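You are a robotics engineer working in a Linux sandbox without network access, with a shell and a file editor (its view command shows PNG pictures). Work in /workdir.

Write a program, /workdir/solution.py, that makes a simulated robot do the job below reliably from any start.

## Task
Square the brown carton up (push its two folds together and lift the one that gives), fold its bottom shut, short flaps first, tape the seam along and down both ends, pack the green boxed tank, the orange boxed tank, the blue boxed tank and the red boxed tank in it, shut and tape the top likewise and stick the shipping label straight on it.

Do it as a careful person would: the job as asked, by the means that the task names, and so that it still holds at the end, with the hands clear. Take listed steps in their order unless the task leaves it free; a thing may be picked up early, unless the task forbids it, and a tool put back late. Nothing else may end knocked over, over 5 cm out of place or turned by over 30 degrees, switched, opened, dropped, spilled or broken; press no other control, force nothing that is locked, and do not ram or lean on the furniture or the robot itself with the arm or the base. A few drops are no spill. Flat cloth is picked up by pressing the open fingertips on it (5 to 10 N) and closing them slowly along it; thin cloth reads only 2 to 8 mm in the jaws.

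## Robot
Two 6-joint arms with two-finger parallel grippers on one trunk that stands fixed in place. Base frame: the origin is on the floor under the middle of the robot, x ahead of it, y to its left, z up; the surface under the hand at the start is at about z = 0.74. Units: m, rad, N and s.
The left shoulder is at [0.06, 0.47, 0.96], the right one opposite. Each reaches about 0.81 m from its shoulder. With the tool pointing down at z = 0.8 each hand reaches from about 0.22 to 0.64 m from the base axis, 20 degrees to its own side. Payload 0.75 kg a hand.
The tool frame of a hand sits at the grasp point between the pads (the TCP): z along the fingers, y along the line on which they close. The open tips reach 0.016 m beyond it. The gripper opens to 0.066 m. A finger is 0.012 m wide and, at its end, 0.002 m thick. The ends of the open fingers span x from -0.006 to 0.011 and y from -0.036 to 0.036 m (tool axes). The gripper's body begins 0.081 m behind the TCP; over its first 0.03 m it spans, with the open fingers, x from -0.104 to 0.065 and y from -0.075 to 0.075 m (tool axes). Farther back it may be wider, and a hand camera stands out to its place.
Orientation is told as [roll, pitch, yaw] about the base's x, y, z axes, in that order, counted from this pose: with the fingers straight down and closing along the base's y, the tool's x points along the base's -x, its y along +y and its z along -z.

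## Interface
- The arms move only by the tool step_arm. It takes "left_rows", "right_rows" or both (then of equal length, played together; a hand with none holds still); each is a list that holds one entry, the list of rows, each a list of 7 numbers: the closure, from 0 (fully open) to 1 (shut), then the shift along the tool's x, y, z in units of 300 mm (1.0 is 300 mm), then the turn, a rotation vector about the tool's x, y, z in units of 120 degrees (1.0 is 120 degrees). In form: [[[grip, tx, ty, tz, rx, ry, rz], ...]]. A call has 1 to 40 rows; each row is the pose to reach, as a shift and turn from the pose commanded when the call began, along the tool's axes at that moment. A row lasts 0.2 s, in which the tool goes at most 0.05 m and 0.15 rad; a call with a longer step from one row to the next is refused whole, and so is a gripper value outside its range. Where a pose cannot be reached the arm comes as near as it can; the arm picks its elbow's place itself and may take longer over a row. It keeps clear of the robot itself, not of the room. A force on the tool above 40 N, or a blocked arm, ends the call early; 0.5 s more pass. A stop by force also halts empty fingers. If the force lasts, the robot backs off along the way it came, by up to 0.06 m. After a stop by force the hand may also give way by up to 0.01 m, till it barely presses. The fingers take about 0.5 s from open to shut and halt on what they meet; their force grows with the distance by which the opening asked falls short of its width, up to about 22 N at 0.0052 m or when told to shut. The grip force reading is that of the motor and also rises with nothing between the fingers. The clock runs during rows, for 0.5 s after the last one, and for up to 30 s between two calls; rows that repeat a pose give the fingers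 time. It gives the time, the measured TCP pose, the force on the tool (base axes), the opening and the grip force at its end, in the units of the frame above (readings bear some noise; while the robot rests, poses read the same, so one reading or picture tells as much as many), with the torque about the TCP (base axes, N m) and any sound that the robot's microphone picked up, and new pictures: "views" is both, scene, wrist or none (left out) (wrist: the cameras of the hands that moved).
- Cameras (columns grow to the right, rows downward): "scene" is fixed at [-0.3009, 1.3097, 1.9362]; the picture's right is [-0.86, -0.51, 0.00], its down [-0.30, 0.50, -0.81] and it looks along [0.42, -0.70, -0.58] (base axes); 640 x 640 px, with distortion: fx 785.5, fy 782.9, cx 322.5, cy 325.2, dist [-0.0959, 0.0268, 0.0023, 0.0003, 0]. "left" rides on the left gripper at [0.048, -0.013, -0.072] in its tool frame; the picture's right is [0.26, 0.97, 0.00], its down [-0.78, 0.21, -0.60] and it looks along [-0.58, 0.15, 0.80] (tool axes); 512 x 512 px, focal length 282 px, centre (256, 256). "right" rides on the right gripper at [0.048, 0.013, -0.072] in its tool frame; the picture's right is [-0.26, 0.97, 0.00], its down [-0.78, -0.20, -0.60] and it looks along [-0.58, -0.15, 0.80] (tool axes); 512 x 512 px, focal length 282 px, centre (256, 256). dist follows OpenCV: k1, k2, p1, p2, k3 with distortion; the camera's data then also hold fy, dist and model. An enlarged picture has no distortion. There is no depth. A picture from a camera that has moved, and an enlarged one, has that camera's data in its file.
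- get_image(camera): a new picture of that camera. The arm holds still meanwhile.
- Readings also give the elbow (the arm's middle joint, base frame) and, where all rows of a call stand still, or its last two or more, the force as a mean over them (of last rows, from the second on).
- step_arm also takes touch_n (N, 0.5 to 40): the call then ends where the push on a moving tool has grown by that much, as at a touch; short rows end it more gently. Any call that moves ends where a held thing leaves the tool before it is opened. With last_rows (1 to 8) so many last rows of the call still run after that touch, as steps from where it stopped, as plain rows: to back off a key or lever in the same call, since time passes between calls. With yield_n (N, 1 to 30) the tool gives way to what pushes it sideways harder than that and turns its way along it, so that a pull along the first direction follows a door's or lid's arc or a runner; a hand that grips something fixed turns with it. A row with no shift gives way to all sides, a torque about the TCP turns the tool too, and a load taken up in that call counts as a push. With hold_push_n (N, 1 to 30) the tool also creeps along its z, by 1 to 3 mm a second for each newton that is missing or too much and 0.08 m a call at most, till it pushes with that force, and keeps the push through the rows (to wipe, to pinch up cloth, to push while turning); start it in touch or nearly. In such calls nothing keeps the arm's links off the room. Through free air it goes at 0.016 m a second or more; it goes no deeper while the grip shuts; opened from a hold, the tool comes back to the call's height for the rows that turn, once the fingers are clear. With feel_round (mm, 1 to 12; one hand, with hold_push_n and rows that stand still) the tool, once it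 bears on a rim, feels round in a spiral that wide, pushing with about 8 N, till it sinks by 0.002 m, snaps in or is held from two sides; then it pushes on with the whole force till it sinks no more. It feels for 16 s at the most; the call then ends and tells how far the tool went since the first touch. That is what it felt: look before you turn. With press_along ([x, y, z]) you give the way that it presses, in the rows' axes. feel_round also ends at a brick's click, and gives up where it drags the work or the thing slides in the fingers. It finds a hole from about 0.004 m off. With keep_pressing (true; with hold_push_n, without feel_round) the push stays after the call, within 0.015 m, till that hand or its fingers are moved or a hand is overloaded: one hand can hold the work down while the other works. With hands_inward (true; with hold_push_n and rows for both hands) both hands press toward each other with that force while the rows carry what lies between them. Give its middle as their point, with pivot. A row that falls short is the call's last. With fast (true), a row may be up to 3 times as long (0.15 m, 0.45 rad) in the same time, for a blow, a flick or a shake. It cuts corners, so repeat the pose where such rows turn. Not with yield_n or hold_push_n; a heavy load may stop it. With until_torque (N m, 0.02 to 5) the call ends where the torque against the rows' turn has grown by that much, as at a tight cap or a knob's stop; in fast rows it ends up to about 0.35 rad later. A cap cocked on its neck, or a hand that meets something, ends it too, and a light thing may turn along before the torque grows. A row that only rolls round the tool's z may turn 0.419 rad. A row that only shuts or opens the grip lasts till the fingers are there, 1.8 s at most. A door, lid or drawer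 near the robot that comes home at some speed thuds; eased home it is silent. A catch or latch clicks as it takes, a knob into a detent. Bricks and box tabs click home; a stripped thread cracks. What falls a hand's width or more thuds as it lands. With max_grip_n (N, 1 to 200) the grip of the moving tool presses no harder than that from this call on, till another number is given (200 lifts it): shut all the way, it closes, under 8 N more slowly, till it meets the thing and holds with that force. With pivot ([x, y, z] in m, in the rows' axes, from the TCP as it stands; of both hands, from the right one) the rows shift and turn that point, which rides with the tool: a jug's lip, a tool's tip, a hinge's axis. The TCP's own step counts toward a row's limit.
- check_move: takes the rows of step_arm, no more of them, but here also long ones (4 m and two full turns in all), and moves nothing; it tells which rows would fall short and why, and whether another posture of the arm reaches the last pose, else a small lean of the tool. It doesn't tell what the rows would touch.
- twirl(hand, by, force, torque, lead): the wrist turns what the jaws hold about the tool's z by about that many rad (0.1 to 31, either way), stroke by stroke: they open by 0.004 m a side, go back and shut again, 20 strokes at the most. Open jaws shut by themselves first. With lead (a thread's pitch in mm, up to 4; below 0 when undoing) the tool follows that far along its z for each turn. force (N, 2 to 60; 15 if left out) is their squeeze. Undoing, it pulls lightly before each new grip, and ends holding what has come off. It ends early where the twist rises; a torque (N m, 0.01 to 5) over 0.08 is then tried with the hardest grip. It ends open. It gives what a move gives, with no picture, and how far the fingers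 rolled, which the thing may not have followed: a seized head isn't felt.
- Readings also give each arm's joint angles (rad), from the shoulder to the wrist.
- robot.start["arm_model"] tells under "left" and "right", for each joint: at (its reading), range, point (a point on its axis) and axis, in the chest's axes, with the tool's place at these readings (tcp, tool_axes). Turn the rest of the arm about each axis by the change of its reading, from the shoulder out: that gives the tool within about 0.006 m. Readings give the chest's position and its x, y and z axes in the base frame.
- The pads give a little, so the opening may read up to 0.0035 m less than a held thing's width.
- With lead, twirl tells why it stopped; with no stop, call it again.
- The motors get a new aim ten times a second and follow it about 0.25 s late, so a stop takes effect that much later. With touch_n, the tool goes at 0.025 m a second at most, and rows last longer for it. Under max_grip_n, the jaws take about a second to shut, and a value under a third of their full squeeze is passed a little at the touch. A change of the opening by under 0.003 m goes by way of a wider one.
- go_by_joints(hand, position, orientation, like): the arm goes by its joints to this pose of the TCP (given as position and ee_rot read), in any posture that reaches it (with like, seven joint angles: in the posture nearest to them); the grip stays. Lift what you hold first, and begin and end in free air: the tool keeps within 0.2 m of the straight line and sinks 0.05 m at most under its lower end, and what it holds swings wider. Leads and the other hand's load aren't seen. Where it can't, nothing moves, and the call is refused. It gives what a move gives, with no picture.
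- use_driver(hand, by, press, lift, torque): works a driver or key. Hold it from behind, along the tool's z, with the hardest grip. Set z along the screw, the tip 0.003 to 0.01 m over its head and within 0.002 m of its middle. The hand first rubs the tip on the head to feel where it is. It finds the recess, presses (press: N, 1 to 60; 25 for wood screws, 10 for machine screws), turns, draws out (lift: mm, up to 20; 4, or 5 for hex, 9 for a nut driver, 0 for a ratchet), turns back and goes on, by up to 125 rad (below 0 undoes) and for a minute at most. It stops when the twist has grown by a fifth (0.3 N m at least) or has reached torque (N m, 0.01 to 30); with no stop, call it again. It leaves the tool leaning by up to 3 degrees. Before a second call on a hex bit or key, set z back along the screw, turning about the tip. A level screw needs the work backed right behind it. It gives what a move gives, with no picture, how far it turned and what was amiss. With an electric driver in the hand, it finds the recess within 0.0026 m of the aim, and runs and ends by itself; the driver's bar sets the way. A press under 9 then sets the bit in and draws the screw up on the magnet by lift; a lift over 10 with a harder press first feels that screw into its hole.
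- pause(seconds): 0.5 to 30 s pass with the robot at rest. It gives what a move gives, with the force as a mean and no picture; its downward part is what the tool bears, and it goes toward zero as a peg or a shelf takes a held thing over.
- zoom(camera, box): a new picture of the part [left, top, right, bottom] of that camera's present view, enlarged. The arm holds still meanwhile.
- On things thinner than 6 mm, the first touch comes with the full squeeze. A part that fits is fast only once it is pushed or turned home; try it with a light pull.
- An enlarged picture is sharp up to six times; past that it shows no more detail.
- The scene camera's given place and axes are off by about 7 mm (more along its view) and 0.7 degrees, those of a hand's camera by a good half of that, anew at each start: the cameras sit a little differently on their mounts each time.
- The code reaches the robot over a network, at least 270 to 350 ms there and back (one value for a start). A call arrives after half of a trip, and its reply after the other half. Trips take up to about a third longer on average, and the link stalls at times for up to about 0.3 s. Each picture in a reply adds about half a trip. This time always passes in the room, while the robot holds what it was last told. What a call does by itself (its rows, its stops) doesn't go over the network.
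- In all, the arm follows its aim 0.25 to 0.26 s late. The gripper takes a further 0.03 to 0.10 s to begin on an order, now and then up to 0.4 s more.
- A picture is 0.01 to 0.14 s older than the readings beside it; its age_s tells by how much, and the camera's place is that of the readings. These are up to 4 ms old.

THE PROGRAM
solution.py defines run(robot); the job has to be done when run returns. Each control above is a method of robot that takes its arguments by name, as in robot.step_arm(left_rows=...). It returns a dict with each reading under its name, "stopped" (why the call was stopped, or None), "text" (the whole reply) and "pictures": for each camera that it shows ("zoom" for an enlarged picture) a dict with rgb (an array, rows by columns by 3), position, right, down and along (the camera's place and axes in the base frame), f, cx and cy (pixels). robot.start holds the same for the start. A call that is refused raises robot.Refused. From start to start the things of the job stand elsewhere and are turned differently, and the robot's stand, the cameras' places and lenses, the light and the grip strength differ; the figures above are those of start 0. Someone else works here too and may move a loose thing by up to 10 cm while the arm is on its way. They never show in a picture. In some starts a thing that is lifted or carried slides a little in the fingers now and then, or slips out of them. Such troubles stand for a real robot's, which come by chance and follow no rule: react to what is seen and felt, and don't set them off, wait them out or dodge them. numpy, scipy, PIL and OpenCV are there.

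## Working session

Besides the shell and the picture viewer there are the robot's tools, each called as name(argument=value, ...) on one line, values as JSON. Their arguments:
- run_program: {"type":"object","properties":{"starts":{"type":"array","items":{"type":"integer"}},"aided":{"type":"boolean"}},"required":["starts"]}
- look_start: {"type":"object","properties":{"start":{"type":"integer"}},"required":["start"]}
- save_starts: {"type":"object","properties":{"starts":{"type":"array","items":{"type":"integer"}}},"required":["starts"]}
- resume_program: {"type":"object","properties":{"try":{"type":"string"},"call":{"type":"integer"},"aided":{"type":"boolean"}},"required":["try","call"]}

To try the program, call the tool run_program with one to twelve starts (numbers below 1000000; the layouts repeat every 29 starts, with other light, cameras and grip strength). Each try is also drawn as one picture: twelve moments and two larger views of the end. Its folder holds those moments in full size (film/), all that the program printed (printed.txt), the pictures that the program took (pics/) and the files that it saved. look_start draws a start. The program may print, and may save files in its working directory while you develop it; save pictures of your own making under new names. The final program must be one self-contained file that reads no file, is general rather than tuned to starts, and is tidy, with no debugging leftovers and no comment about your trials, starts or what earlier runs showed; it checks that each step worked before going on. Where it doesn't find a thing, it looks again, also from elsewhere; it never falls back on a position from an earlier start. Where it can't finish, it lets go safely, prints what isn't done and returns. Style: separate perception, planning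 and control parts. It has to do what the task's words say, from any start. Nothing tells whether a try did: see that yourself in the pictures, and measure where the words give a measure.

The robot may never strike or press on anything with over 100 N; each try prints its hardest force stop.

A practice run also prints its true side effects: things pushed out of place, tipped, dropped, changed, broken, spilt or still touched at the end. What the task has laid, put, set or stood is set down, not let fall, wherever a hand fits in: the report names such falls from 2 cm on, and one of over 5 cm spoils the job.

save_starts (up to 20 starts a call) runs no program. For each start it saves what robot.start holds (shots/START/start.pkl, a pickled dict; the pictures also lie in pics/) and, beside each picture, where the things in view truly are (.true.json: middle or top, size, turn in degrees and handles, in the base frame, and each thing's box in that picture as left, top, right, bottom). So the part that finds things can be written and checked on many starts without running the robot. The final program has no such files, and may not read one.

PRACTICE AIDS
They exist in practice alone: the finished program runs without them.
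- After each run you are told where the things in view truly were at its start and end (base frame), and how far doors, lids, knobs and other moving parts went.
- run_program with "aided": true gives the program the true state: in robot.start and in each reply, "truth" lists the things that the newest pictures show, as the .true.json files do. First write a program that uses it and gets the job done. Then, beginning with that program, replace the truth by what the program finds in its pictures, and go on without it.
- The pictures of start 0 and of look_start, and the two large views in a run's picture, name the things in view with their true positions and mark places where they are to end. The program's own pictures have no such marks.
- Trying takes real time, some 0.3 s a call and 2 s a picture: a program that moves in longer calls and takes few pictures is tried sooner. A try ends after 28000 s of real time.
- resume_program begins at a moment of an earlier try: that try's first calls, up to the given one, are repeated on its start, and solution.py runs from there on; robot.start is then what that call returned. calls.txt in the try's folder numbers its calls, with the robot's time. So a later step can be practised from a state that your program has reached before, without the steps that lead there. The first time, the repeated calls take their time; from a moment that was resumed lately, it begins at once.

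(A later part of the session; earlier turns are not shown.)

run_program(starts=[19,20,21,22,23,24,25,26,27])

```text
start 19: the program ran to its end; ended at 1155 s after 527 calls; force stops 0; side effects: none; picture: runs/074_start19/film.png
truly, at the start (base frame, m): brown carton middle [0.376, 0.035, 0.742], turned -84.0 degrees; boxed tank middle [0.357, 0.232, 0.761], turned 18.0 degrees; brown carton inside top [0.332, 0.03, 0.823], turned -84.0 degrees; boxed tank middle [0.334, 0.351, 0.761], turned -35.0 degrees; boxed tank middle [0.498, 0.268, 0.761], turned -138.0 degrees; boxed tank middle [0.487, 0.397, 0.761], turned -177.0 degrees; shipping label middle [0.616, -0.524, 0.815], turned -76.0 degrees; brown carton back wall middle [0.394, -0.124, 0.751], turned to 178.0 degrees (shut 90.0, open 0.0); brown carton front bottom flap middle [0.285, 0.025, 0.742], turned to 0.0 degrees (shut 90.0, open 0.0); leaflet middle [0.689, 0.211, 0.873], turned -89.0 degrees; brown carton back bottom flap middle [0.303, -0.134, 0.751], turned to 0.0 degrees (shut 90.0, open 0.0); brown carton left wall middle [0.371, 0.08, 0.748], turned to 2.0 degrees (shut 90.0, open 0.0); brown carton left bottom flap middle [0.284, 0.07, 0.748], turned to 0.0 degrees (shut 90.0, open 0.0); brown carton front top flap middle [0.467, 0.045, 0.742], turned to 0.0 degrees (shut 90.0, open 0.0); brown carton back top flap middle [0.485, -0.114, 0.751], turned to 0.0 degrees (shut 90.0, open 0.0); brown carton left top flap middle [0.458, 0.09, 0.748], turned to 0.0 degrees (shut 90.0, open 0.0)
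truly, at the end (base frame, m): brown carton middle [0.354, -0.132, 0.792], turned 137.0 degrees; shipping label middle [0.401, -0.113, 0.845], turned 46.0 degrees; spray mask middle [0.375, 0.57, 0.754], turned -89.0 degrees; spray mask middle [0.445, 0.57, 0.754], turned -88.0 degrees; spray mask middle [0.515, 0.57, 0.754], turned -92.0 degrees; spacer sleeve middle [0.359, 0.775, 0.764], turned 90.0 degrees; red tape gun middle [0.498, -0.333, 0.769], turned 7.0 degrees; spray mask middle [0.585, 0.57, 0.754], turned -90.0 degrees
truly, parts that move: brown carton back wall turns from 90 (shut) to 0 (open) degrees: 178 at the start, 45 to 178 on the way, 91.2 at the end; brown carton front bottom flap turns from 90 (shut) to 0 (open) degrees: 0 at the start, -1.3 to 90.3 on the way, 90 at the end; brown carton back bottom flap turns from 90 (shut) to 0 (open) degrees: 0 at the start, -0.2 to 90.3 on the way, 90 at the end; brown carton left wall turns from 90 (shut) to 0 (open) degrees: 2 at the start, 2 to 135 on the way, 88.8 at the end; brown carton left bottom flap turns from 90 (shut) to 0 (open) degrees: 0 at the start, 0 to 126.1 on the way, 89.7 at the end; brown carton front top flap turns from 90 (shut) to 0 (open) degrees: 0 at the start, -35.1 to 90.3 on the way, 90.1 at the end; brown carton back top flap turns from 90 (shut) to 0 (open) degrees: 0 at the start, -30.7 to 90.3 on the way, 90.1 at the end; brown carton left top flap turns from 90 (shut) to 0 (open) degrees: 0 at the start, 0 to 126 on the way, 89.8 at the end
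The carton is packed, taped and labelled.

start 20: the program ran to its end; ended at 875 s after 467 calls; force stops 0; side effects: none; picture: runs/074_start20/film.png
truly, at the start (base frame, m): brown carton middle [0.441, 0.055, 0.742], turned -83.0 degrees; boxed tank middle [0.482, 0.342, 0.761], turned -44.0 degrees; brown carton inside top [0.397, 0.05, 0.823], turned -83.0 degrees; boxed tank middle [0.33, 0.36, 0.761], turned -4.0 degrees; boxed tank middle [0.484, 0.231, 0.761], turned 178.0 degrees; boxed tank middle [0.465, 0.449, 0.761], turned -9.0 degrees; shipping label middle [0.594, -0.471, 0.815], turned -83.0 degrees; brown carton back bottom flap middle [0.369, -0.114, 0.751], turned to 0.0 degrees (shut 90.0, open 0.0); brown carton front bottom flap middle [0.35, 0.045, 0.742], turned to 0.0 degrees (shut 90.0, open 0.0); brown carton left bottom flap middle [0.349, 0.09, 0.748], turned to 0.0 degrees (shut 90.0, open 0.0); brown carton back wall middle [0.459, -0.103, 0.751], turned to 178.0 degrees (shut 90.0, open 0.0); brown carton left wall middle [0.436, 0.1, 0.748], turned to 2.0 degrees (shut 90.0, open 0.0); spray mask middle [0.375, 0.62, 0.754], turned -89.0 degrees; leaflet middle [0.688, 0.256, 0.873], turned -90.0 degrees; brown carton back top flap middle [0.55, -0.093, 0.751], turned to 0.0 degrees (shut 90.0, open 0.0); spray mask middle [0.445, 0.62, 0.754], turned -88.0 degrees
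truly, at the end (base frame, m): brown carton middle [0.402, -0.096, 0.792], turned -178.0 degrees; boxed tank middle [0.492, 0.392, 0.761], turned -19.0 degrees; brown carton inside top [0.4, -0.014, 0.748], turned -178.0 degrees; boxed tank middle [0.33, 0.36, 0.761], turned -4.0 degrees; boxed tank middle [0.544, 0.317, 0.761], turned 159.0 degrees; boxed tank middle [0.468, 0.457, 0.761], turned -14.0 degrees; shipping label middle [0.594, -0.471, 0.815], turned -83.0 degrees; spray mask middle [0.375, 0.62, 0.754], turned -89.0 degrees; spray mask middle [0.445, 0.62, 0.754], turned -88.0 degrees; spray mask middle [0.515, 0.62, 0.754], turned -92.0 degrees; green t-shirt middle [0.251, -0.755, 0.778], its own corners (two of the hem, then the upper outer ends) [[0.281, -0.777, 0.745], [0.223, -0.767, 0.745], [0.156, -0.786, 0.745], [0.301, -0.711, 0.745]], the middle of its top edge [0.216, -0.75, 0.804], 18% lying open; red tape gun middle [0.437, -0.297, 0.769], turned -4.0 degrees; label feeder middle [0.62, -0.468, 0.777], turned -83.0 degrees; shirt basket middle [0.24, -0.76, 0.77], turned 0.0 degrees
truly, parts that move: brown carton back bottom flap turns from 90 (shut) to 0 (open) degrees: 0 at the start, 0 to 90.3 on the way, 90 at the end; brown carton front bottom flap turns from 90 (shut) to 0 (open) degrees: 0 at the start, -1.3 to 90.3 on the way, 90.1 at the end; brown carton left bottom flap turns from 90 (shut) to 0 (open) degrees: 0 at the start, 0 to 125.8 on the way, 89.8 at the end; brown carton back wall turns from 90 (shut) to 0 (open) degrees: 178 at the start, 45 to 178 on the way, 92.2 at the end; brown carton left wall turns from 90 (shut) to 0 (open) degrees: 2 at the start, 2 to 135 on the way, 87.8 at the end; brown carton back top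 flap turns from 90 (shut) to 0 (open) degrees: 0 at the start, -33.3 to 5.3 on the way, -16.6 at the end; brown carton left top flap turns from 90 (shut) to 0 (open) degrees: 0 at the start, -0.3 to 0 on the way, -0.3 at the end; brown carton front top flap turns from 90 (shut) to 0 (open) degrees: 0 at the start, -33 to 3.2 on the way, -16.4 at the end
Setback: the jaws don't get round the green tank.
Setback: the jaws don't get round the green tank.
Setback: the jaws don't get round the green tank.
Setback: the jaws don't get round the green tank.
Stopped: the green tank can't be packed. Not done: packing the tanks, folding the top shut, taping the top, sticking the label on.

start 21: the program ran to its end; ended at 1157 s after 540 calls; force stops 0; side effects: none; picture: runs/074_start21/film.png
truly, at the start (base frame, m): brown carton middle [0.49, 0.02, 0.742], turned -90.0 degrees; boxed tank middle [0.4, 0.225, 0.761], turned 3.0 degrees; brown carton inside top [0.445, 0.02, 0.823], turned -90.0 degrees; boxed tank middle [0.377, 0.334, 0.761], turned -171.0 degrees; boxed tank middle [0.547, 0.225, 0.761], turned -3.0 degrees; boxed tank middle [0.518, 0.382, 0.761], turned -9.0 degrees; shipping label middle [0.605, -0.5, 0.815], turned -90.0 degrees; brown carton left bottom flap middle [0.403, 0.065, 0.748], turned to 0.0 degrees (shut 90.0, open 0.0); brown carton left wall middle [0.49, 0.065, 0.748], turned to 2.0 degrees (shut 90.0, open 0.0); brown carton front bottom flap middle [0.399, 0.02, 0.742], turned to 0.0 degrees (shut 90.0, open 0.0); brown carton back bottom flap middle [0.399, -0.14, 0.751], turned to 0.0 degrees (shut 90.0, open 0.0); brown carton right bottom flap middle [0.403, -0.185, 0.745], turned to -0.0 degrees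 (shut 90.0, open 0.0); brown carton left top flap middle [0.577, 0.065, 0.748], turned to 0.0 degrees (shut 90.0, open 0.0); brown carton back wall middle [0.49, -0.14, 0.751], turned to 178.0 degrees (shut 90.0, open 0.0); brown carton front top flap middle [0.581, 0.02, 0.742], turned to 0.0 degrees (shut 90.0, open 0.0); brown carton right wall middle [0.49, -0.185, 0.745], turned to 2.0 degrees (shut 90.0, open 0.0)
truly, at the end (base frame, m): brown carton middle [0.348, -0.13, 0.792], turned 137.0 degrees; shipping label middle [0.39, -0.112, 0.845], turned 47.0 degrees; spray mask middle [0.425, 0.57, 0.754], turned -89.0 degrees; spray mask middle [0.495, 0.57, 0.754], turned -88.0 degrees; spray mask middle [0.565, 0.57, 0.754], turned -92.0 degrees; red tape gun middle [0.512, -0.368, 0.769], turned -4.0 degrees; spacer sleeve middle [0.409, 0.775, 0.764], turned 90.0 degrees; green t-shirt middle [0.301, -0.804, 0.778], its own corners (two of the hem, then the upper outer ends) [[0.331, -0.827, 0.745], [0.273, -0.817, 0.745], [0.207, -0.836, 0.745], [0.352, -0.761, 0.745]], the middle of its top edge [0.266, -0.8, 0.804], 18% lying open
truly, parts that move: brown carton left bottom flap turns from 90 (shut) to 0 (open) degrees: 0 at the start, -0.1 to 125.8 on the way, 89.7 at the end; brown carton left wall turns from 90 (shut) to 0 (open) degrees: 2 at the start, 2 to 135 on the way, 89.5 at the end; brown carton front bottom flap turns from 90 (shut) to 0 (open) degrees: 0 at the start, -1.8 to 90.3 on the way, 90 at the end; brown carton back bottom flap turns from 90 (shut) to 0 (open) degrees: 0 at the start, 0 to 90.3 on the way, 90 at the end; brown carton right bottom flap turns from 90 (shut) to 0 (open) degrees: -0 at the start, -0 to 127.5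 on the way, 89.7 at the end; brown carton left top flap turns from 90 (shut) to 0 (open) degrees: 0 at the start, 0 to 123.9 on the way, 89.9 at the end; brown carton back wall turns from 90 (shut) to 0 (open) degrees: 178 at the start, 45 to 178 on the way, 90.5 at the end; brown carton front top flap turns from 90 (shut) to 0 (open) degrees: 0 at the start, -32.9 to 90.3 on the way, 90.2 at the end
Setback: a hand has lost what it held.
Setback: a hand has lost what it held.
The carton is packed, taped and labelled.

start 22: the program ran to its end; ended at 1122 s after 528 calls; force stops 0; side effects: none; picture: runs/074_start22/film.png
truly, at the start (base frame, m): brown carton middle [0.466, 0.024, 0.742], turned -88.0 degrees; boxed tank middle [0.355, 0.235, 0.761], turned -19.0 degrees; brown carton inside top [0.421, 0.022, 0.823], turned -88.0 degrees; boxed tank middle [0.322, 0.358, 0.761], turned 109.0 degrees; boxed tank middle [0.498, 0.234, 0.761], turned 9.0 degrees; boxed tank middle [0.518, 0.353, 0.761], turned 94.0 degrees; shipping label middle [0.592, -0.53, 0.815], turned -85.0 degrees; brown carton left bottom flap middle [0.377, 0.065, 0.748], turned to 0.0 degrees (shut 90.0, open 0.0); brown carton front bottom flap middle [0.375, 0.02, 0.742], turned to 0.0 degrees (shut 90.0, open 0.0); brown carton left wall middle [0.464, 0.069, 0.748], turned to 2.0 degrees (shut 90.0, open 0.0); brown carton back bottom flap middle [0.381, -0.14, 0.751], turned to 0.0 degrees (shut 90.0, open 0.0); brown carton left top flap middle [0.552, 0.072, 0.748], turned to 0.0 degrees (shut 90.0, open 0.0); leaflet middle [0.694, 0.21, 0.873], turned -90.0 degrees; brown carton back wall middle [0.472, -0.136, 0.751], turned to 178.0 degrees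 (shut 90.0, open 0.0); spray mask middle [0.375, 0.57, 0.754], turned -89.0 degrees; spray mask middle [0.445, 0.57, 0.754], turned -88.0 degrees
truly, at the end (base frame, m): brown carton middle [0.352, -0.132, 0.792], turned 139.0 degrees; shipping label middle [0.397, -0.108, 0.845], turned 49.0 degrees; spray mask middle [0.375, 0.57, 0.754], turned -89.0 degrees; spray mask middle [0.445, 0.57, 0.754], turned -88.0 degrees; spray mask middle [0.515, 0.57, 0.754], turned -92.0 degrees; spray mask middle [0.585, 0.57, 0.754], turned -90.0 degrees; label feeder middle [0.618, -0.527, 0.777], turned -85.0 degrees
truly, parts that move: brown carton left bottom flap turns from 90 (shut) to 0 (open) degrees: 0 at the start, -0.1 to 126.8 on the way, 89.7 at the end; brown carton front bottom flap turns from 90 (shut) to 0 (open) degrees: 0 at the start, -1.3 to 90.3 on the way, 90 at the end; brown carton left wall turns from 90 (shut) to 0 (open) degrees: 2 at the start, 2 to 135 on the way, 87.7 at the end; brown carton back bottom flap turns from 90 (shut) to 0 (open) degrees: 0 at the start, 0 to 90.3 on the way, 90 at the end; brown carton left top flap turns from 90 (shut) to 0 (open) degrees: 0 at the start, 0 to 124.9 on the way, 89.9 at the end; brown carton back wall turns from 90 (shut) to 0 (open) degrees: 178 at the start, 45 to 178 on the way, 92.3 at the end; brown carton front top flap turns from 90 (shut) to 0 (open) degrees: 0 at the start, -33.8 to 90.3 on the way, 90.2 at the end; brown carton back top flap turns from 90 (shut) to 0 (open) degrees: 0 at the start, -33.7 to 90.3 on the way, 90.1 at the end
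Setback: a hand has lost what it held.
The carton is packed, taped and labelled.

start 23: the program ran to its end; ended at 1149 s after 517 calls; force stops 0; side effects: none; picture: runs/074_start23/film.png
truly, at the start (base frame, m): brown carton middle [0.349, 0.083, 0.742], turned -77.0 degrees; boxed tank middle [0.362, 0.267, 0.761], turned 9.0 degrees; brown carton inside top [0.306, 0.073, 0.823], turned -77.0 degrees; boxed tank middle [0.301, 0.392, 0.761], turned -73.0 degrees; boxed tank middle [0.497, 0.275, 0.761], turned -3.0 degrees; boxed tank middle [0.474, 0.365, 0.761], turned 174.0 degrees; shipping label middle [0.623, -0.454, 0.815], turned -92.0 degrees; brown carton back wall middle [0.385, -0.073, 0.751], turned to 178.0 degrees (shut 90.0, open 0.0); brown carton back bottom flap middle [0.295, -0.094, 0.751], turned to 0.0 degrees (shut 90.0, open 0.0); brown carton back top flap middle [0.474, -0.053, 0.751], turned to 0.0 degrees (shut 90.0, open 0.0); brown carton front bottom flap middle [0.26, 0.062, 0.742], turned to 0.0 degrees (shut 90.0, open 0.0); brown carton left wall middle [0.339, 0.127, 0.748], turned to 2.0 degrees (shut 90.0, open 0.0); brown carton left bottom flap middle [0.254, 0.107, 0.748], turned to 0.0 degrees (shut 90.0, open 0.0); brown carton front top flap middle [0.438, 0.103, 0.742], turned to 0.0 degrees (shut 90.0, open 0.0); brown carton left top flap middle [0.424, 0.146, 0.748], turned to 0.0 degrees (shut 90.0, open 0.0); red tape gun middle [0.462, -0.308, 0.769], turned 4.0 degrees
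truly, at the end (base frame, m): brown carton middle [0.349, -0.126, 0.792], turned 138.0 degrees; shipping label middle [0.391, -0.104, 0.845], turned 47.0 degrees; spray mask middle [0.375, 0.62, 0.754], turned -89.0 degrees; spray mask middle [0.445, 0.62, 0.754], turned -88.0 degrees; spray mask middle [0.515, 0.62, 0.754], turned -92.0 degrees; green t-shirt middle [0.251, -0.755, 0.778], its own corners (two of the hem, then the upper outer ends) [[0.281, -0.777, 0.745], [0.223, -0.767, 0.745], [0.156, -0.786, 0.745], [0.301, -0.711, 0.745]], the middle of its top edge [0.216, -0.75, 0.804], 18% lying open; red tape gun middle [0.463, -0.309, 0.769], turned 3.0 degrees
truly, parts that move: brown carton back wall turns from 90 (shut) to 0 (open) degrees: 178 at the start, 45 to 178 on the way, 92.4 at the end; brown carton back bottom flap turns from 90 (shut) to 0 (open) degrees: 0 at the start, 0 to 90.3 on the way, 90 at the end; brown carton back top flap turns from 90 (shut) to 0 (open) degrees: 0 at the start, -33.9 to 90.3 on the way, 90 at the end; brown carton front bottom flap turns from 90 (shut) to 0 (open) degrees: 0 at the start, -1.3 to 90.3 on the way, 90 at the end; brown carton left wall turns from 90 (shut) to 0 (open) degrees: 2 at the start, 2 to 135 on the way, 87.6 at the end; brown carton left bottom flap turns from 90 (shut) to 0 (open) degrees: 0 at the start, 0 to 127.1 on the way, 89.7 at the end; brown carton front top flap turns from 90 (shut) to 0 (open) degrees: 0 at the start, -34.8 to 90.3 on the way, 90.2 at the end; brown carton left top flap turns from 90 (shut) to 0 (open) degrees: 0 at the start, -0.1 to 124.4 on the way, 89.9 at the end
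The carton is packed, taped and labelled.

start 24: the program ran to its end; ended at 1147 s after 526 calls; force stops 0; side effects: none; picture: runs/074_start24/film.png
truly, at the start (base frame, m): brown carton middle [0.457, -0.084, 0.742], turned -92.0 degrees; boxed tank middle [0.354, 0.106, 0.761], turned 0.0 degrees; brown carton inside top [0.413, -0.083, 0.823], turned -92.0 degrees; boxed tank middle [0.478, 0.3, 0.761], turned -4.0 degrees; boxed tank middle [0.508, 0.102, 0.761], turned 7.0 degrees; boxed tank middle [0.505, 0.216, 0.761], turned 4.0 degrees; shipping label middle [0.673, -0.521, 0.815], turned -76.0 degrees; brown carton front bottom flap middle [0.366, -0.081, 0.742], turned to 0.0 degrees (shut 90.0, open 0.0); brown carton back bottom flap middle [0.359, -0.24, 0.751], turned to 0.0 degrees (shut 90.0, open 0.0); brown carton left bottom flap middle [0.372, -0.036, 0.748], turned to 0.0 degrees (shut 90.0, open 0.0); brown carton back wall middle [0.45, -0.244, 0.751], turned to 178.0 degrees (shut 90.0, open 0.0); brown carton left wall middle [0.459, -0.039, 0.748], turned to 2.0 degrees (shut 90.0, open 0.0); brown carton front top flap middle [0.549, -0.088, 0.742], turned to 0.0 degrees (shut 90.0, open 0.0); brown carton left top flap middle [0.547, -0.043, 0.748], turned to 0.0 degrees (shut 90.0, open 0.0); brown carton back top flap middle [0.542, -0.248, 0.751], turned to 0.0 degrees (shut 90.0, open 0.0); red tape gun middle [0.442, -0.45, 0.769], turned 13.0 degrees
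truly, at the end (base frame, m): brown carton middle [0.347, -0.13, 0.792], turned 137.0 degrees; shipping label middle [0.394, -0.116, 0.845], turned 47.0 degrees; spray mask middle [0.375, 0.47, 0.754], turned -89.0 degrees; red tape gun middle [0.442, -0.464, 0.769], turned -6.0 degrees; spray mask middle [0.445, 0.47, 0.754], turned -88.0 degrees; spray mask middle [0.515, 0.47, 0.754], turned -92.0 degrees; spray mask middle [0.585, 0.47, 0.754], turned -90.0 degrees
truly, parts that move: brown carton front bottom flap turns from 90 (shut) to 0 (open) degrees: 0 at the start, -1.4 to 90.3 on the way, 90 at the end; brown carton back bottom flap turns from 90 (shut) to 0 (open) degrees: 0 at the start, -0.2 to 90.3 on the way, 90 at the end; brown carton left bottom flap turns from 90 (shut) to 0 (open) degrees: 0 at the start, -0.5 to 126.4 on the way, 89.7 at the end; brown carton back wall turns from 90 (shut) to 0 (open) degrees: 178 at the start, 45 to 178 on the way, 92.4 at the end; brown carton left wall turns from 90 (shut) to 0 (open) degrees: 2 at the start, 2 to 135 on the way, 87.6 at the end; brown carton front top flap turns from 90 (shut) to 0 (open) degrees: 0 at the start, -33.8 to 90.3 on the way, 90.2 at the end; brown carton left top flap turns from 90 (shut) to 0 (open) degrees: 0 at the start, 0 to 125.4 on the way, 89.9 at the end; brown carton back top flap turns from 90 (shut) to 0 (open) degrees: 0 at the start, -33.6 to 90.3 on the way, 90.1 at the end
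The carton is packed, taped and labelled.

start 25: the program ran to its end; ended at 1161 s after 529 calls; force stops 0; side effects: none; picture: runs/074_start25/film.png
truly, at the start (base frame, m): brown carton middle [0.48, -0.047, 0.742], turned -88.0 degrees; boxed tank middle [0.437, 0.191, 0.761], turned -22.0 degrees; brown carton inside top [0.435, -0.049, 0.823], turned -88.0 degrees; boxed tank middle [0.498, 0.318, 0.761], turned -142.0 degrees; boxed tank middle [0.595, 0.174, 0.761], turned 42.0 degrees; boxed tank middle [0.632, 0.364, 0.761], turned 73.0 degrees; shipping label middle [0.599, -0.579, 0.815], turned -89.0 degrees; spacer sleeve middle [0.459, 0.725, 0.764], turned 90.0 degrees; brown carton front bottom flap middle [0.389, -0.05, 0.742], turned to 0.0 degrees (shut 90.0, open 0.0); brown carton left bottom flap middle [0.391, -0.005, 0.748], turned to 0.0 degrees (shut 90.0, open 0.0); parts board middle [0.485, 0.86, 0.747], turned -90.0 degrees; clamp bar middle [0.513, 0.86, 0.758], turned -90.0 degrees; brown carton back bottom flap middle [0.394, -0.21, 0.751], turned to 0.0 degrees (shut 90.0, open 0.0); brown carton left wall middle [0.478, -0.002, 0.748], turned to 2.0 degrees (shut 90.0, open 0.0); spray mask middle [0.475, 0.52, 0.754], turned -89.0 degrees; brown carton back wall middle [0.485, -0.207, 0.751], turned to 178.0 degrees (shut 90.0, open 0.0)
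truly, at the end (base frame, m): brown carton middle [0.361, -0.131, 0.792], turned 135.0 degrees; shipping label middle [0.408, -0.115, 0.845], turned 45.0 degrees; spray mask middle [0.475, 0.52, 0.754], turned -89.0 degrees; spray mask middle [0.545, 0.52, 0.754], turned -88.0 degrees; spacer sleeve middle [0.459, 0.725, 0.764], turned 90.0 degrees
truly, parts that move: brown carton front bottom flap turns from 90 (shut) to 0 (open) degrees: 0 at the start, -1.5 to 90.3 on the way, 90 at the end; brown carton left bottom flap turns from 90 (shut) to 0 (open) degrees: 0 at the start, 0 to 125.5 on the way, 89.7 at the end; brown carton back bottom flap turns from 90 (shut) to 0 (open) degrees: 0 at the start, -0.1 to 90.3 on the way, 90 at the end; brown carton left wall turns from 90 (shut) to 0 (open) degrees: 2 at the start, 2 to 135 on the way, 88.6 at the end; brown carton back wall turns from 90 (shut) to 0 (open) degrees: 178 at the start, 45 to 178 on the way, 91.4 at the end; brown carton left top flap turns from 90 (shut) to 0 (open) degrees: 0 at the start, -0.1 to 123.4 on the way, 89.9 at the end; brown carton front top flap turns from 90 (shut) to 0 (open) degrees: 0 at the start, -33.6 to 90.3 on the way, 90.2 at the end; brown carton back top flap turns from 90 (shut) to 0 (open) degrees: 0 at the start, -33.9 to 90.3 on the way, 90 at the end
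The carton is packed, taped and labelled.

start 26: the program ran to its end; ended at 1129 s after 535 calls; force stops 0; side effects: none; picture: runs/074_start26/film.png
truly, at the start (base frame, m): brown carton middle [0.406, 0.049, 0.742], turned -101.0 degrees; boxed tank middle [0.486, 0.238, 0.761], turned 5.0 degrees; brown carton inside top [0.362, 0.058, 0.823], turned -101.0 degrees; boxed tank middle [0.343, 0.307, 0.761], turned -46.0 degrees; boxed tank middle [0.487, 0.354, 0.761], turned 158.0 degrees; boxed tank middle [0.394, 0.451, 0.761], turned -178.0 degrees; shipping label middle [0.539, -0.475, 0.815], turned -82.0 degrees; brown carton back wall middle [0.375, -0.108, 0.751], turned to 178.0 degrees (shut 90.0, open 0.0); brown carton back bottom flap middle [0.285, -0.09, 0.751], turned to 0.0 degrees (shut 90.0, open 0.0); brown carton front bottom flap middle [0.316, 0.067, 0.742], turned to 0.0 degrees (shut 90.0, open 0.0); brown carton right bottom flap middle [0.28, -0.135, 0.745], turned to -0.0 degrees (shut 90.0, open 0.0); brown carton left wall middle [0.415, 0.093, 0.748], turned to 2.0 degrees (shut 90.0, open 0.0); brown carton left bottom flap middle [0.329, 0.11, 0.748], turned to 0.0 degrees (shut 90.0, open 0.0); brown carton back top flap middle [0.464, -0.126, 0.751], turned to 0.0 degrees (shut 90.0, open 0.0); brown carton front top flap middle [0.495, 0.031, 0.742], turned to 0.0 degrees (shut 90.0, open 0.0); brown carton left top flap middle [0.5, 0.076, 0.748], turned to 0.0 degrees (shut 90.0, open 0.0)
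truly, at the end (base frame, m): brown carton middle [0.351, -0.105, 0.792], turned 137.0 degrees; shipping label middle [0.399, -0.086, 0.845], turned 47.0 degrees; spray mask middle [0.375, 0.62, 0.754], turned -89.0 degrees; spray mask middle [0.445, 0.62, 0.754], turned -88.0 degrees; label feeder middle [0.565, -0.471, 0.777], turned -82.0 degrees; spray mask middle [0.515, 0.62, 0.754], turned -92.0 degrees; green t-shirt middle [0.251, -0.755, 0.778], its own corners (two of the hem, then the upper outer ends) [[0.281, -0.777, 0.745], [0.223, -0.767, 0.745], [0.156, -0.786, 0.745], [0.301, -0.711, 0.745]], the middle of its top edge [0.216, -0.75, 0.804], 18% lying open; shirt basket middle [0.24, -0.76, 0.77], turned 0.0 degrees
truly, parts that move: brown carton back wall turns from 90 (shut) to 0 (open) degrees: 178 at the start, 45 to 178 on the way, 92.4 at the end; brown carton back bottom flap turns from 90 (shut) to 0 (open) degrees: 0 at the start, 0 to 90.3 on the way, 90 at the end; brown carton front bottom flap turns from 90 (shut) to 0 (open) degrees: 0 at the start, -1.3 to 90.3 on the way, 90 at the end; brown carton right bottom flap turns from 90 (shut) to 0 (open) degrees: -0 at the start, -0 to 127.2 on the way, 89.7 at the end; brown carton left wall turns from 90 (shut) to 0 (open) degrees: 2 at the start, 2 to 135 on the way, 87.6 at the end; brown carton left bottom flap turns from 90 (shut) to 0 (open) degrees: 0 at the start, 0 to 125.3 on the way, 89.7 at the end; brown carton back top flap turns from 90 (shut) to 0 (open) degrees: 0 at the start, -33.5 to 90.3 on the way, 90.1 at the end; brown carton front top flap turns from 90 (shut) to 0 (open) degrees: 0 at the start, -34.7 to 90.3 on the way, 90.1 at the end
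The carton is packed, taped and labelled.

start 27: the program ran to its end; ended at 1090 s after 516 calls; force stops 0; side effects: none; picture: runs/074_start27/film.png
truly, at the start (base frame, m): brown carton middle [0.49, 0.02, 0.742], turned -90.0 degrees; boxed tank middle [0.4, 0.225, 0.761], turned 3.0 degrees; brown carton inside top [0.445, 0.02, 0.823], turned -90.0 degrees; boxed tank middle [0.34, 0.344, 0.761], turned -98.0 degrees; boxed tank middle [0.551, 0.282, 0.761], turned 96.0 degrees; boxed tank middle [0.561, 0.408, 0.761], turned 11.0 degrees; shipping label middle [0.605, -0.5, 0.815], turned -90.0 degrees; brown carton back bottom flap middle [0.399, -0.14, 0.751], turned to 0.0 degrees (shut 90.0, open 0.0); brown carton front bottom flap middle [0.399, 0.02, 0.742], turned to 0.0 degrees (shut 90.0, open 0.0); brown carton left bottom flap middle [0.403, 0.065, 0.748], turned to 0.0 degrees (shut 90.0, open 0.0); brown carton back wall middle [0.49, -0.14, 0.751], turned to 178.0 degrees (shut 90.0, open 0.0); brown carton left wall middle [0.49, 0.065, 0.748], turned to 2.0 degrees (shut 90.0, open 0.0); brown carton back top flap middle [0.581, -0.14, 0.751], turned to 0.0 degrees (shut 90.0, open 0.0); brown carton front top flap middle [0.581, 0.02, 0.742], turned to 0.0 degrees (shut 90.0, open 0.0); brown carton left top flap middle [0.577, 0.065, 0.748], turned to 0.0 degrees (shut 90.0, open 0.0); spray mask middle [0.425, 0.57, 0.754], turned -89.0 degrees
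truly, at the end (base frame, m): brown carton middle [0.356, -0.135, 0.792], turned 138.0 degrees; shipping label middle [0.399, -0.113, 0.845], turned 48.0 degrees; spray mask middle [0.425, 0.57, 0.754], turned -89.0 degrees; spray mask middle [0.495, 0.57, 0.754], turned -88.0 degrees; red tape gun middle [0.509, -0.367, 0.769], turned -4.0 degrees; spray mask middle [0.565, 0.57, 0.754], turned -92.0 degrees; green t-shirt middle [0.301, -0.804, 0.778], its own corners (two of the hem, then the upper outer ends) [[0.331, -0.827, 0.745], [0.273, -0.817, 0.745], [0.207, -0.836, 0.745], [0.352, -0.761, 0.745]], the middle of its top edge [0.266, -0.8, 0.804], 18% lying open
truly, parts that move: brown carton back bottom flap turns from 90 (shut) to 0 (open) degrees: 0 at the start, 0 to 90.3 on the way, 90 at the end; brown carton front bottom flap turns from 90 (shut) to 0 (open) degrees: 0 at the start, -1.3 to 90.3 on the way, 90 at the end; brown carton left bottom flap turns from 90 (shut) to 0 (open) degrees: 0 at the start, 0 to 127 on the way, 89.7 at the end; brown carton back wall turns from 90 (shut) to 0 (open) degrees: 178 at the start, 45 to 178 on the way, 92.4 at the end; brown carton left wall turns from 90 (shut) to 0 (open) degrees: 2 at the start, 2 to 135 on the way, 87.6 at the end; brown carton back top flap turns from 90 (shut) to 0 (open) degrees: 0 at the start, -33.7 to 90.3 on the way, 90.1 at the end; brown carton front top flap turns from 90 (shut) to 0 (open) degrees: 0 at the start, -34.1 to 90.3 on the way, 90.1 at the end; brown carton left top flap turns from 90 (shut) to 0 (open) degrees: 0 at the start, 0 to 123.2 on the way, 89.8 at the end
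The carton is packed, taped and labelled.
```

View /workdir/runs/074_start20/film.png

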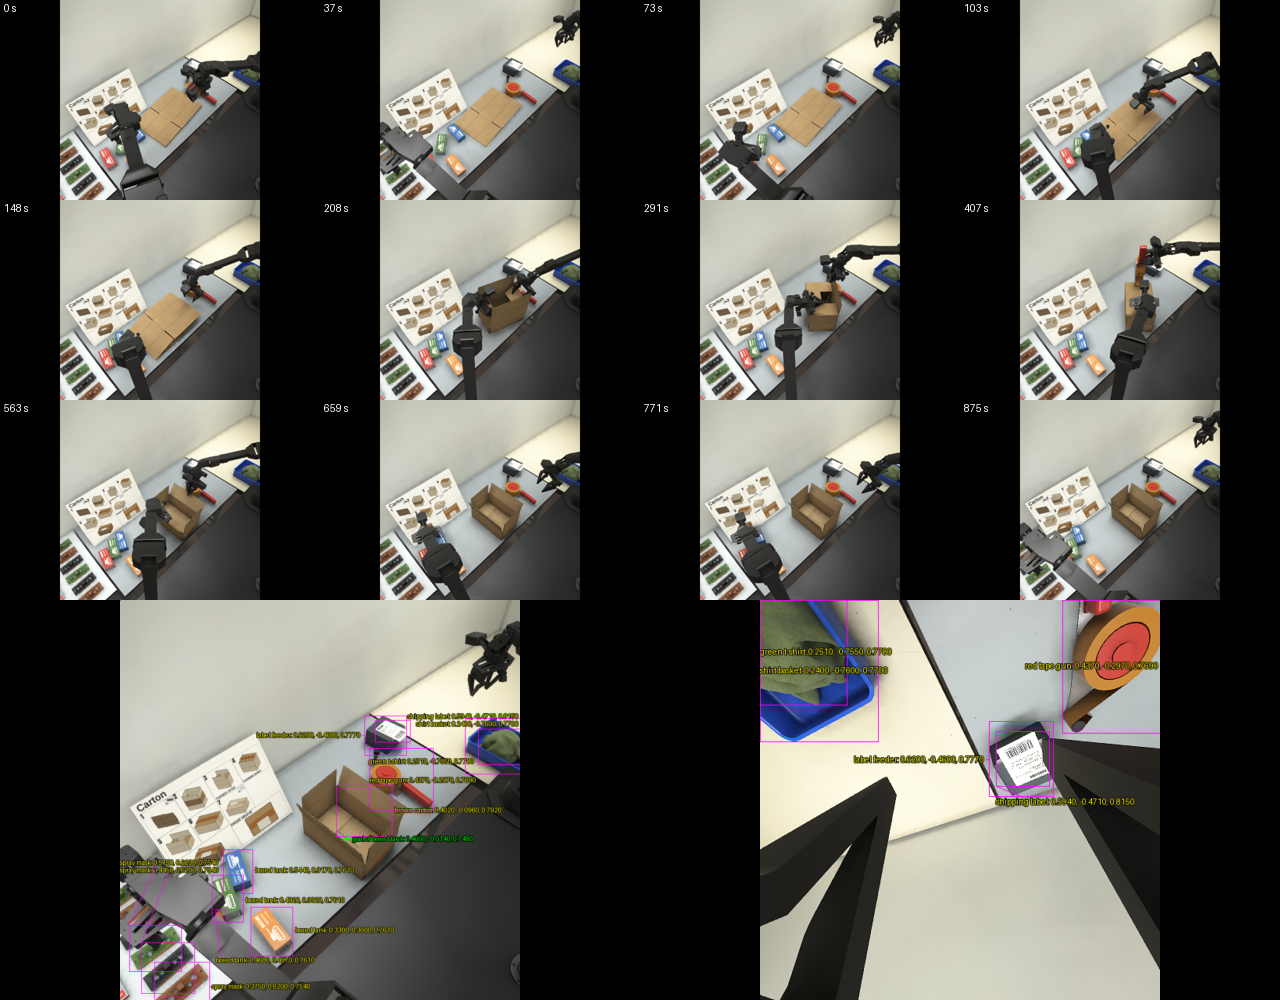

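```bash
cd /workdir; ls runs/074_start20/pics | grep png | tr '\n' ' '; ls runs/074_start20/film; grep -n "def plan_tank_grasp" -A22 src/5_plans.py; grep -n "def plan_set_down" -A26 src/5_plans.py; grep -n "^def pack(" -A16 src/7_job.py
```

```text
000_left.png 000_right.png 000_scene.png 006_left.png 010_left.png 013_left.png 015_left.png 018_left.png 020_left.png 024_right.png 028_right.png 031_right.png 033_right.png 036_right.png 038_right.png 042_left.png 045_left.png 048_right.png 050_right.png 063_left.png 064_right.png 094_left.png 095_right.png 115_left.png 116_right.png 127_left.png 128_right.png 140_left.png 142_right.png 154_left.png 155_right.png 181_left.png 182_right.png 193_left.png 194_right.png 197_right.png 199_right.png 206_left.png 209_left.png 254_left.png 257_right.png 260_left.png 261_right.png 273_left.png 274_right.png 288_left.png 289_right.png 292_left.png 293_right.png 304_left.png 306_left.png 311_left.png 319_left.png 327_left.png 334_left.png 339_left.png 348_right.png 350_left.png 352_left.png 354_left.png 362_left.png 368_left.png 376_left.png 382_left.png 387_left.png 396_left.png 403_right.png 405_left.png 407_left.png 409_left.png 414_left.png 423_left.png 429_left.png 437_left.png 442_left.png 451_left.png 458_right.png 460_left.png 462_left.png 464_left.png 472_left.png 480_left.png 485_left.png 493_left.png 500_left.png 505_left.png 513_right.png 515_left.png 517_left.png 00_0s.png
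01_37s.png
02_73s.png
03_103s.png
04_148s.png
05_208s.png
06_291s.png
07_407s.png
08_563s.png
09_659s.png
10_771s.png
11_875s.png
272:def plan_tank_grasp(tank, blocks):
273-    """The pose in which the left hand takes a tank best, from either end, with its lean and cant."""
274-    def plan(half, lean, cant):
275-        tool = tank @ pose(rotation=turn(half * np.pi * EZ)) @ tank_grip(lean, cant)
276-        way = [shifted(tool, 0.07 * EZ), tool]
277-        return (min(comfort("left", way), 0.13) + 10 * min(clearance("left", way, FULL_OPENING, blocks), 0.005)
278-                - 0.005 * abs(lean - 30) - 0.1 * bool(cant) - 0.001 * abs(cant)), tool, lean, cant
279-    return best_of(plan, (0, 1), (30, 24, 36, 18, 12), (0, -12, 12, -24, 24))
280-
281-
282-def plan_set_down(start, corner, blocks):
283-    """A free place for a tank, as far left as the table's near left corner allows."""
284-    places = np.array([pose((x, y, start[2, 3]), rotation) for rotation in (turn(yaw * DEG * EZ) for yaw in range(-120, 60, 15))
285-                       for x in corner[0] + np.arange(0.04, 0.32, 0.01) for y in np.arange(start[1, 3], corner[1], 0.01)])
286-    footprint = np.array([(x, y, 0, 1) for x in np.linspace(-0.075, 0.075, 9) for y in np.linspace(-0.046, 0.046, 5)])
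287-    points = (places @ footprint.T).transpose(0, 2, 1)[..., :3]
288-    low, high = points.min(axis=1), points.max(axis=1)
289-    free = (gaps_to(points, 0.004, blocks).min(axis=1) > 0) & (low[:, 0] > corner[0]) & (high[:, 1] < corner[1] + 0.025)
290-    free &= low[:, 1] > (footprint @ start.T)[:, 1].min() + 0.008
291-    cost = 0.1 * np.linalg.norm(places[:, :3, 3] - start[:3, 3], axis=1) - low[:, 1]
292-    for place in places[free][np.argsort(cost[free])[:200]]:
293-        tools = [shifted(place @ tank_grip(), z * EZ) for z in (0.07, 0)]
294-        if comfort("left", tools) > 0.2 and clearance("left", tools, FULL_OPENING, blocks) > 0:
282:def plan_set_down(start, corner, blocks):
283-    """A free place for a tank, as far left as the table's near left corner allows."""
284-    places = np.array([pose((x, y, start[2, 3]), rotation) for rotation in (turn(yaw * DEG * EZ) for yaw in range(-120, 60, 15))
285-                       for x in corner[0] + np.arange(0.04, 0.32, 0.01) for y in np.arange(start[1, 3], corner[1], 0.01)])
286-    footprint = np.array([(x, y, 0, 1) for x in np.linspace(-0.075, 0.075, 9) for y in np.linspace(-0.046, 0.046, 5)])
287-    points = (places @ footprint.T).transpose(0, 2, 1)[..., :3]
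288-    low, high = points.min(axis=1), points.max(axis=1)
289-    free = (gaps_to(points, 0.004, blocks).min(axis=1) > 0) & (low[:, 0] > corner[0]) & (high[:, 1] < corner[1] + 0.025)
290-    free &= low[:, 1] > (footprint @ start.T)[:, 1].min() + 0.008
291-    cost = 0.1 * np.linalg.norm(places[:, :3, 3] - start[:3, 3], axis=1) - low[:, 1]
292-    for place in places[free][np.argsort(cost[free])[:200]]:
293-        tools = [shifted(place @ tank_grip(), z * EZ) for z in (0.07, 0)]
294-        if comfort("left", tools) > 0.2 and clearance("left", tools, FULL_OPENING, blocks) > 0:
295-            return place
296-    return start
297-
298-
299-def inside_long_flaps(carton, xs, z):
300-    """The shut fingers of both hands behind their long flaps, so far from the seam and so high over the hinges."""
301-    return {hand: carton @ tip_at((side * x, 0, LONG_HINGE + z), pointing(90 + 90 * side, 70, 180))
302-            for (hand, side), x in zip(SIDE.items(), xs)}
303-
304-
305-def in_carton(carton, grip, y, height):
306-    """The left hand holding a tank across the carton, so high over its floor. Above the flaps it spares its reach."""
307-    x, dip = (np.interp(height, (0.11, 0.205), values) for values in ((-0.007, 0.022), (60, 52)))
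308-    tool = pose(rotation=pointing(180, dip))
644:def pack(bench):
645-    """Stand the tanks side by side across the carton."""
646-    flare_long_flaps(bench, bring_carton(bench, PACK_SPOT))
647-    bench.park("right")
648-    for paint, berth in zip(TANK_PAINTS, BERTHS):
649-        pack_tank(bench, paint, berth)
650-
651-
652-def shut_top(bench):
653-    bring_carton(bench, bench.work_spot)
654-    shut_flaps(bench)
655-
656-
657-def take_label(bench, place):
658-    """Pinch the label's free end and peel it off its feeder; returns the hand's swing."""
659-    rig = bench.rig
660-    for _ in range(3):
```

```bash
cd /workdir; python3 -c "
import cv2,numpy as np
d='runs/074_start20/'
A=[cv2.resize(cv2.imread(d+'film/'+f)[280:600,60:380],(400,400)) for f in ('02_73s.png','03_103s.png','04_148s.png','05_208s.png')]
B=[cv2.resize(cv2.imread(d+'pics/'+f+'_left.png'),(400,400)) for f in ('045','063','094','505')]
cv2.imwrite('/tmp/m.png',np.vstack([np.hstack(A),np.hstack(B)]))"; sed -n 36,66p runs/074_start20/calls.txt | awk '{printf "%s:%s %s; ",$1,$2,$4}'; grep -n "def clear_work_area" -A8 src/7_job.py; grep -n "def in_the_way" -A10 src/5_plans.py; grep -n "def square_up" -A22 src/7_job.py; sed -n 5,20p src/5_plans.py
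```

```text
36:81.5 step_arm; 37:81.8 get_image; 38:91.3 step_arm; 39:93.9 step_arm; 40:96.0 step_arm; 41:97.4 step_arm; 42:101.2 step_arm; 43:102.9 step_arm; 44:107.5 step_arm; 45:109.5 step_arm; 46:109.9 get_image; 47:110.3 get_image; 48:115.2 step_arm; 49:117.2 step_arm; 50:119.6 step_arm; 51:120.7 step_arm; 52:121.7 step_arm; 53:122.7 step_arm; 54:124.4 step_arm; 55:125.4 step_arm; 56:127.1 step_arm; 57:128.2 step_arm; 58:129.7 step_arm; 59:131.5 step_arm; 60:133.3 step_arm; 61:136.6 step_arm; 62:140.2 step_arm; 63:142.0 step_arm; 64:145.2 step_arm; 65:148.0 step_arm; 66:149.2 step_arm; 567:def clear_work_area(bench):
568-    """Set tanks that are in the way further to the left; if that isn't enough, all of them, the outer ones first."""
569-    places = bench.places
570-    corner = bench.edge, max(apply(places[paint], box(-TANK / 2, TANK / 2))[:, 1].max() for paint in TANK_PAINTS)
571-    flat = roomy_place(places["carton"], bench.edge, bench.blocks("carton")[1:])
572-
573-    def further(paint):
574-        return plan_set_down(places[paint], corner, bench.blocks(paint)[1:])
575-
142:def in_the_way(tank, flat):
143-    """Whether a tank lies too near where the flat carton is opened or the standing one is worked on."""
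144-    fingers = apply(flat, squaring_room()[1])
145-    return tank[1, 3] < NEAREST_TANK or gaps_to(fingers[None], 0, [block(-TANK / 2, TANK / 2, tank)]).min() < 0.004
146-
147-
148-def on_wall(frame, hold, out=0.0, rise=0.0):
149-    """Both fingertips on a wall of the standing carton; hold: the wall's azimuth, the hand's dip and its lean to the side."""
150-    azimuth, dip, lean = hold
151-    normal = heading(azimuth * DEG)
152-    rotation = turn(normal * lean * DEG) @ pointing(azimuth + 180, dip)
297:def square_up(bench):
298-    clear_work_area(bench)
299-    angle = 0
300-    for force in (26, 24, 27, 23, 29, 25):
301-        with recovering(bench):
302-            lift_fold(bench, bring_flat_carton(bench, angle), force)
303-        frame, angle = bench.find_lying_carton(20)
304-        if angle > 13:
305-            with recovering(bench):
306-                stand_up(bench, frame, angle)
307-                if abs(bench.find_carton().form[0]) < 12 * DEG:
308-                    return
309-            bench.places["carton"] = frame
310-            angle = bench.find_lying_carton(25)[1]
311-    raise Trouble("the carton can't be squared up")
312-
313-
314-def crease_short_flaps(bench):
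315-    """Bend the upper short flaps in past level, so that they stay nearly flat."""
316-    rig, rim = bench.rig, shifted(bench.places["carton"], SHORT_HINGE * EZ)
317-    rig.set_jaws(left=FULL_OPENING, right=0 if faces_away(rim) else FULL_OPENING)
318-    bench.travel(on_short_flaps(rim, 0, 0.028))
319-    rig.move(paths([on_short_flaps(rim, *step) for step in ((0, 0.008), (20, 0.002), (45, 0))]), speed=0.05)
# ======================================================================

TURN_SPOT = (0.405, -0.05, 168)    # the carton's x and y, and its seam's azimuth
PACK_SPOT = (0.406, -0.011, 183)
NEAREST_TANK = 0.19                # y from which on a tank leaves room for the carton at these spots
BERTHS = ([-0.036], [0.034, -0.04, 0.038], [-0.027, 0.04, -0.037], [0.028])    # each tank's way along the carton's floor
LABEL_PLACE = (-0.036, -0.02)      # x and y on the shut carton
AT_FOLDS = (0.135, -0.297)         # y just outside the folds of the flat carton
PARKED = {hand: forward(hand, np.array([10 * side, -20, 100, 0, 90, 0]) * DEG) for hand, side in SIDE.items()}


def spot(place, height):
    x, y, azimuth = place
    return pose((x, y, height), turn(EZ * (azimuth - 90) * DEG))
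```

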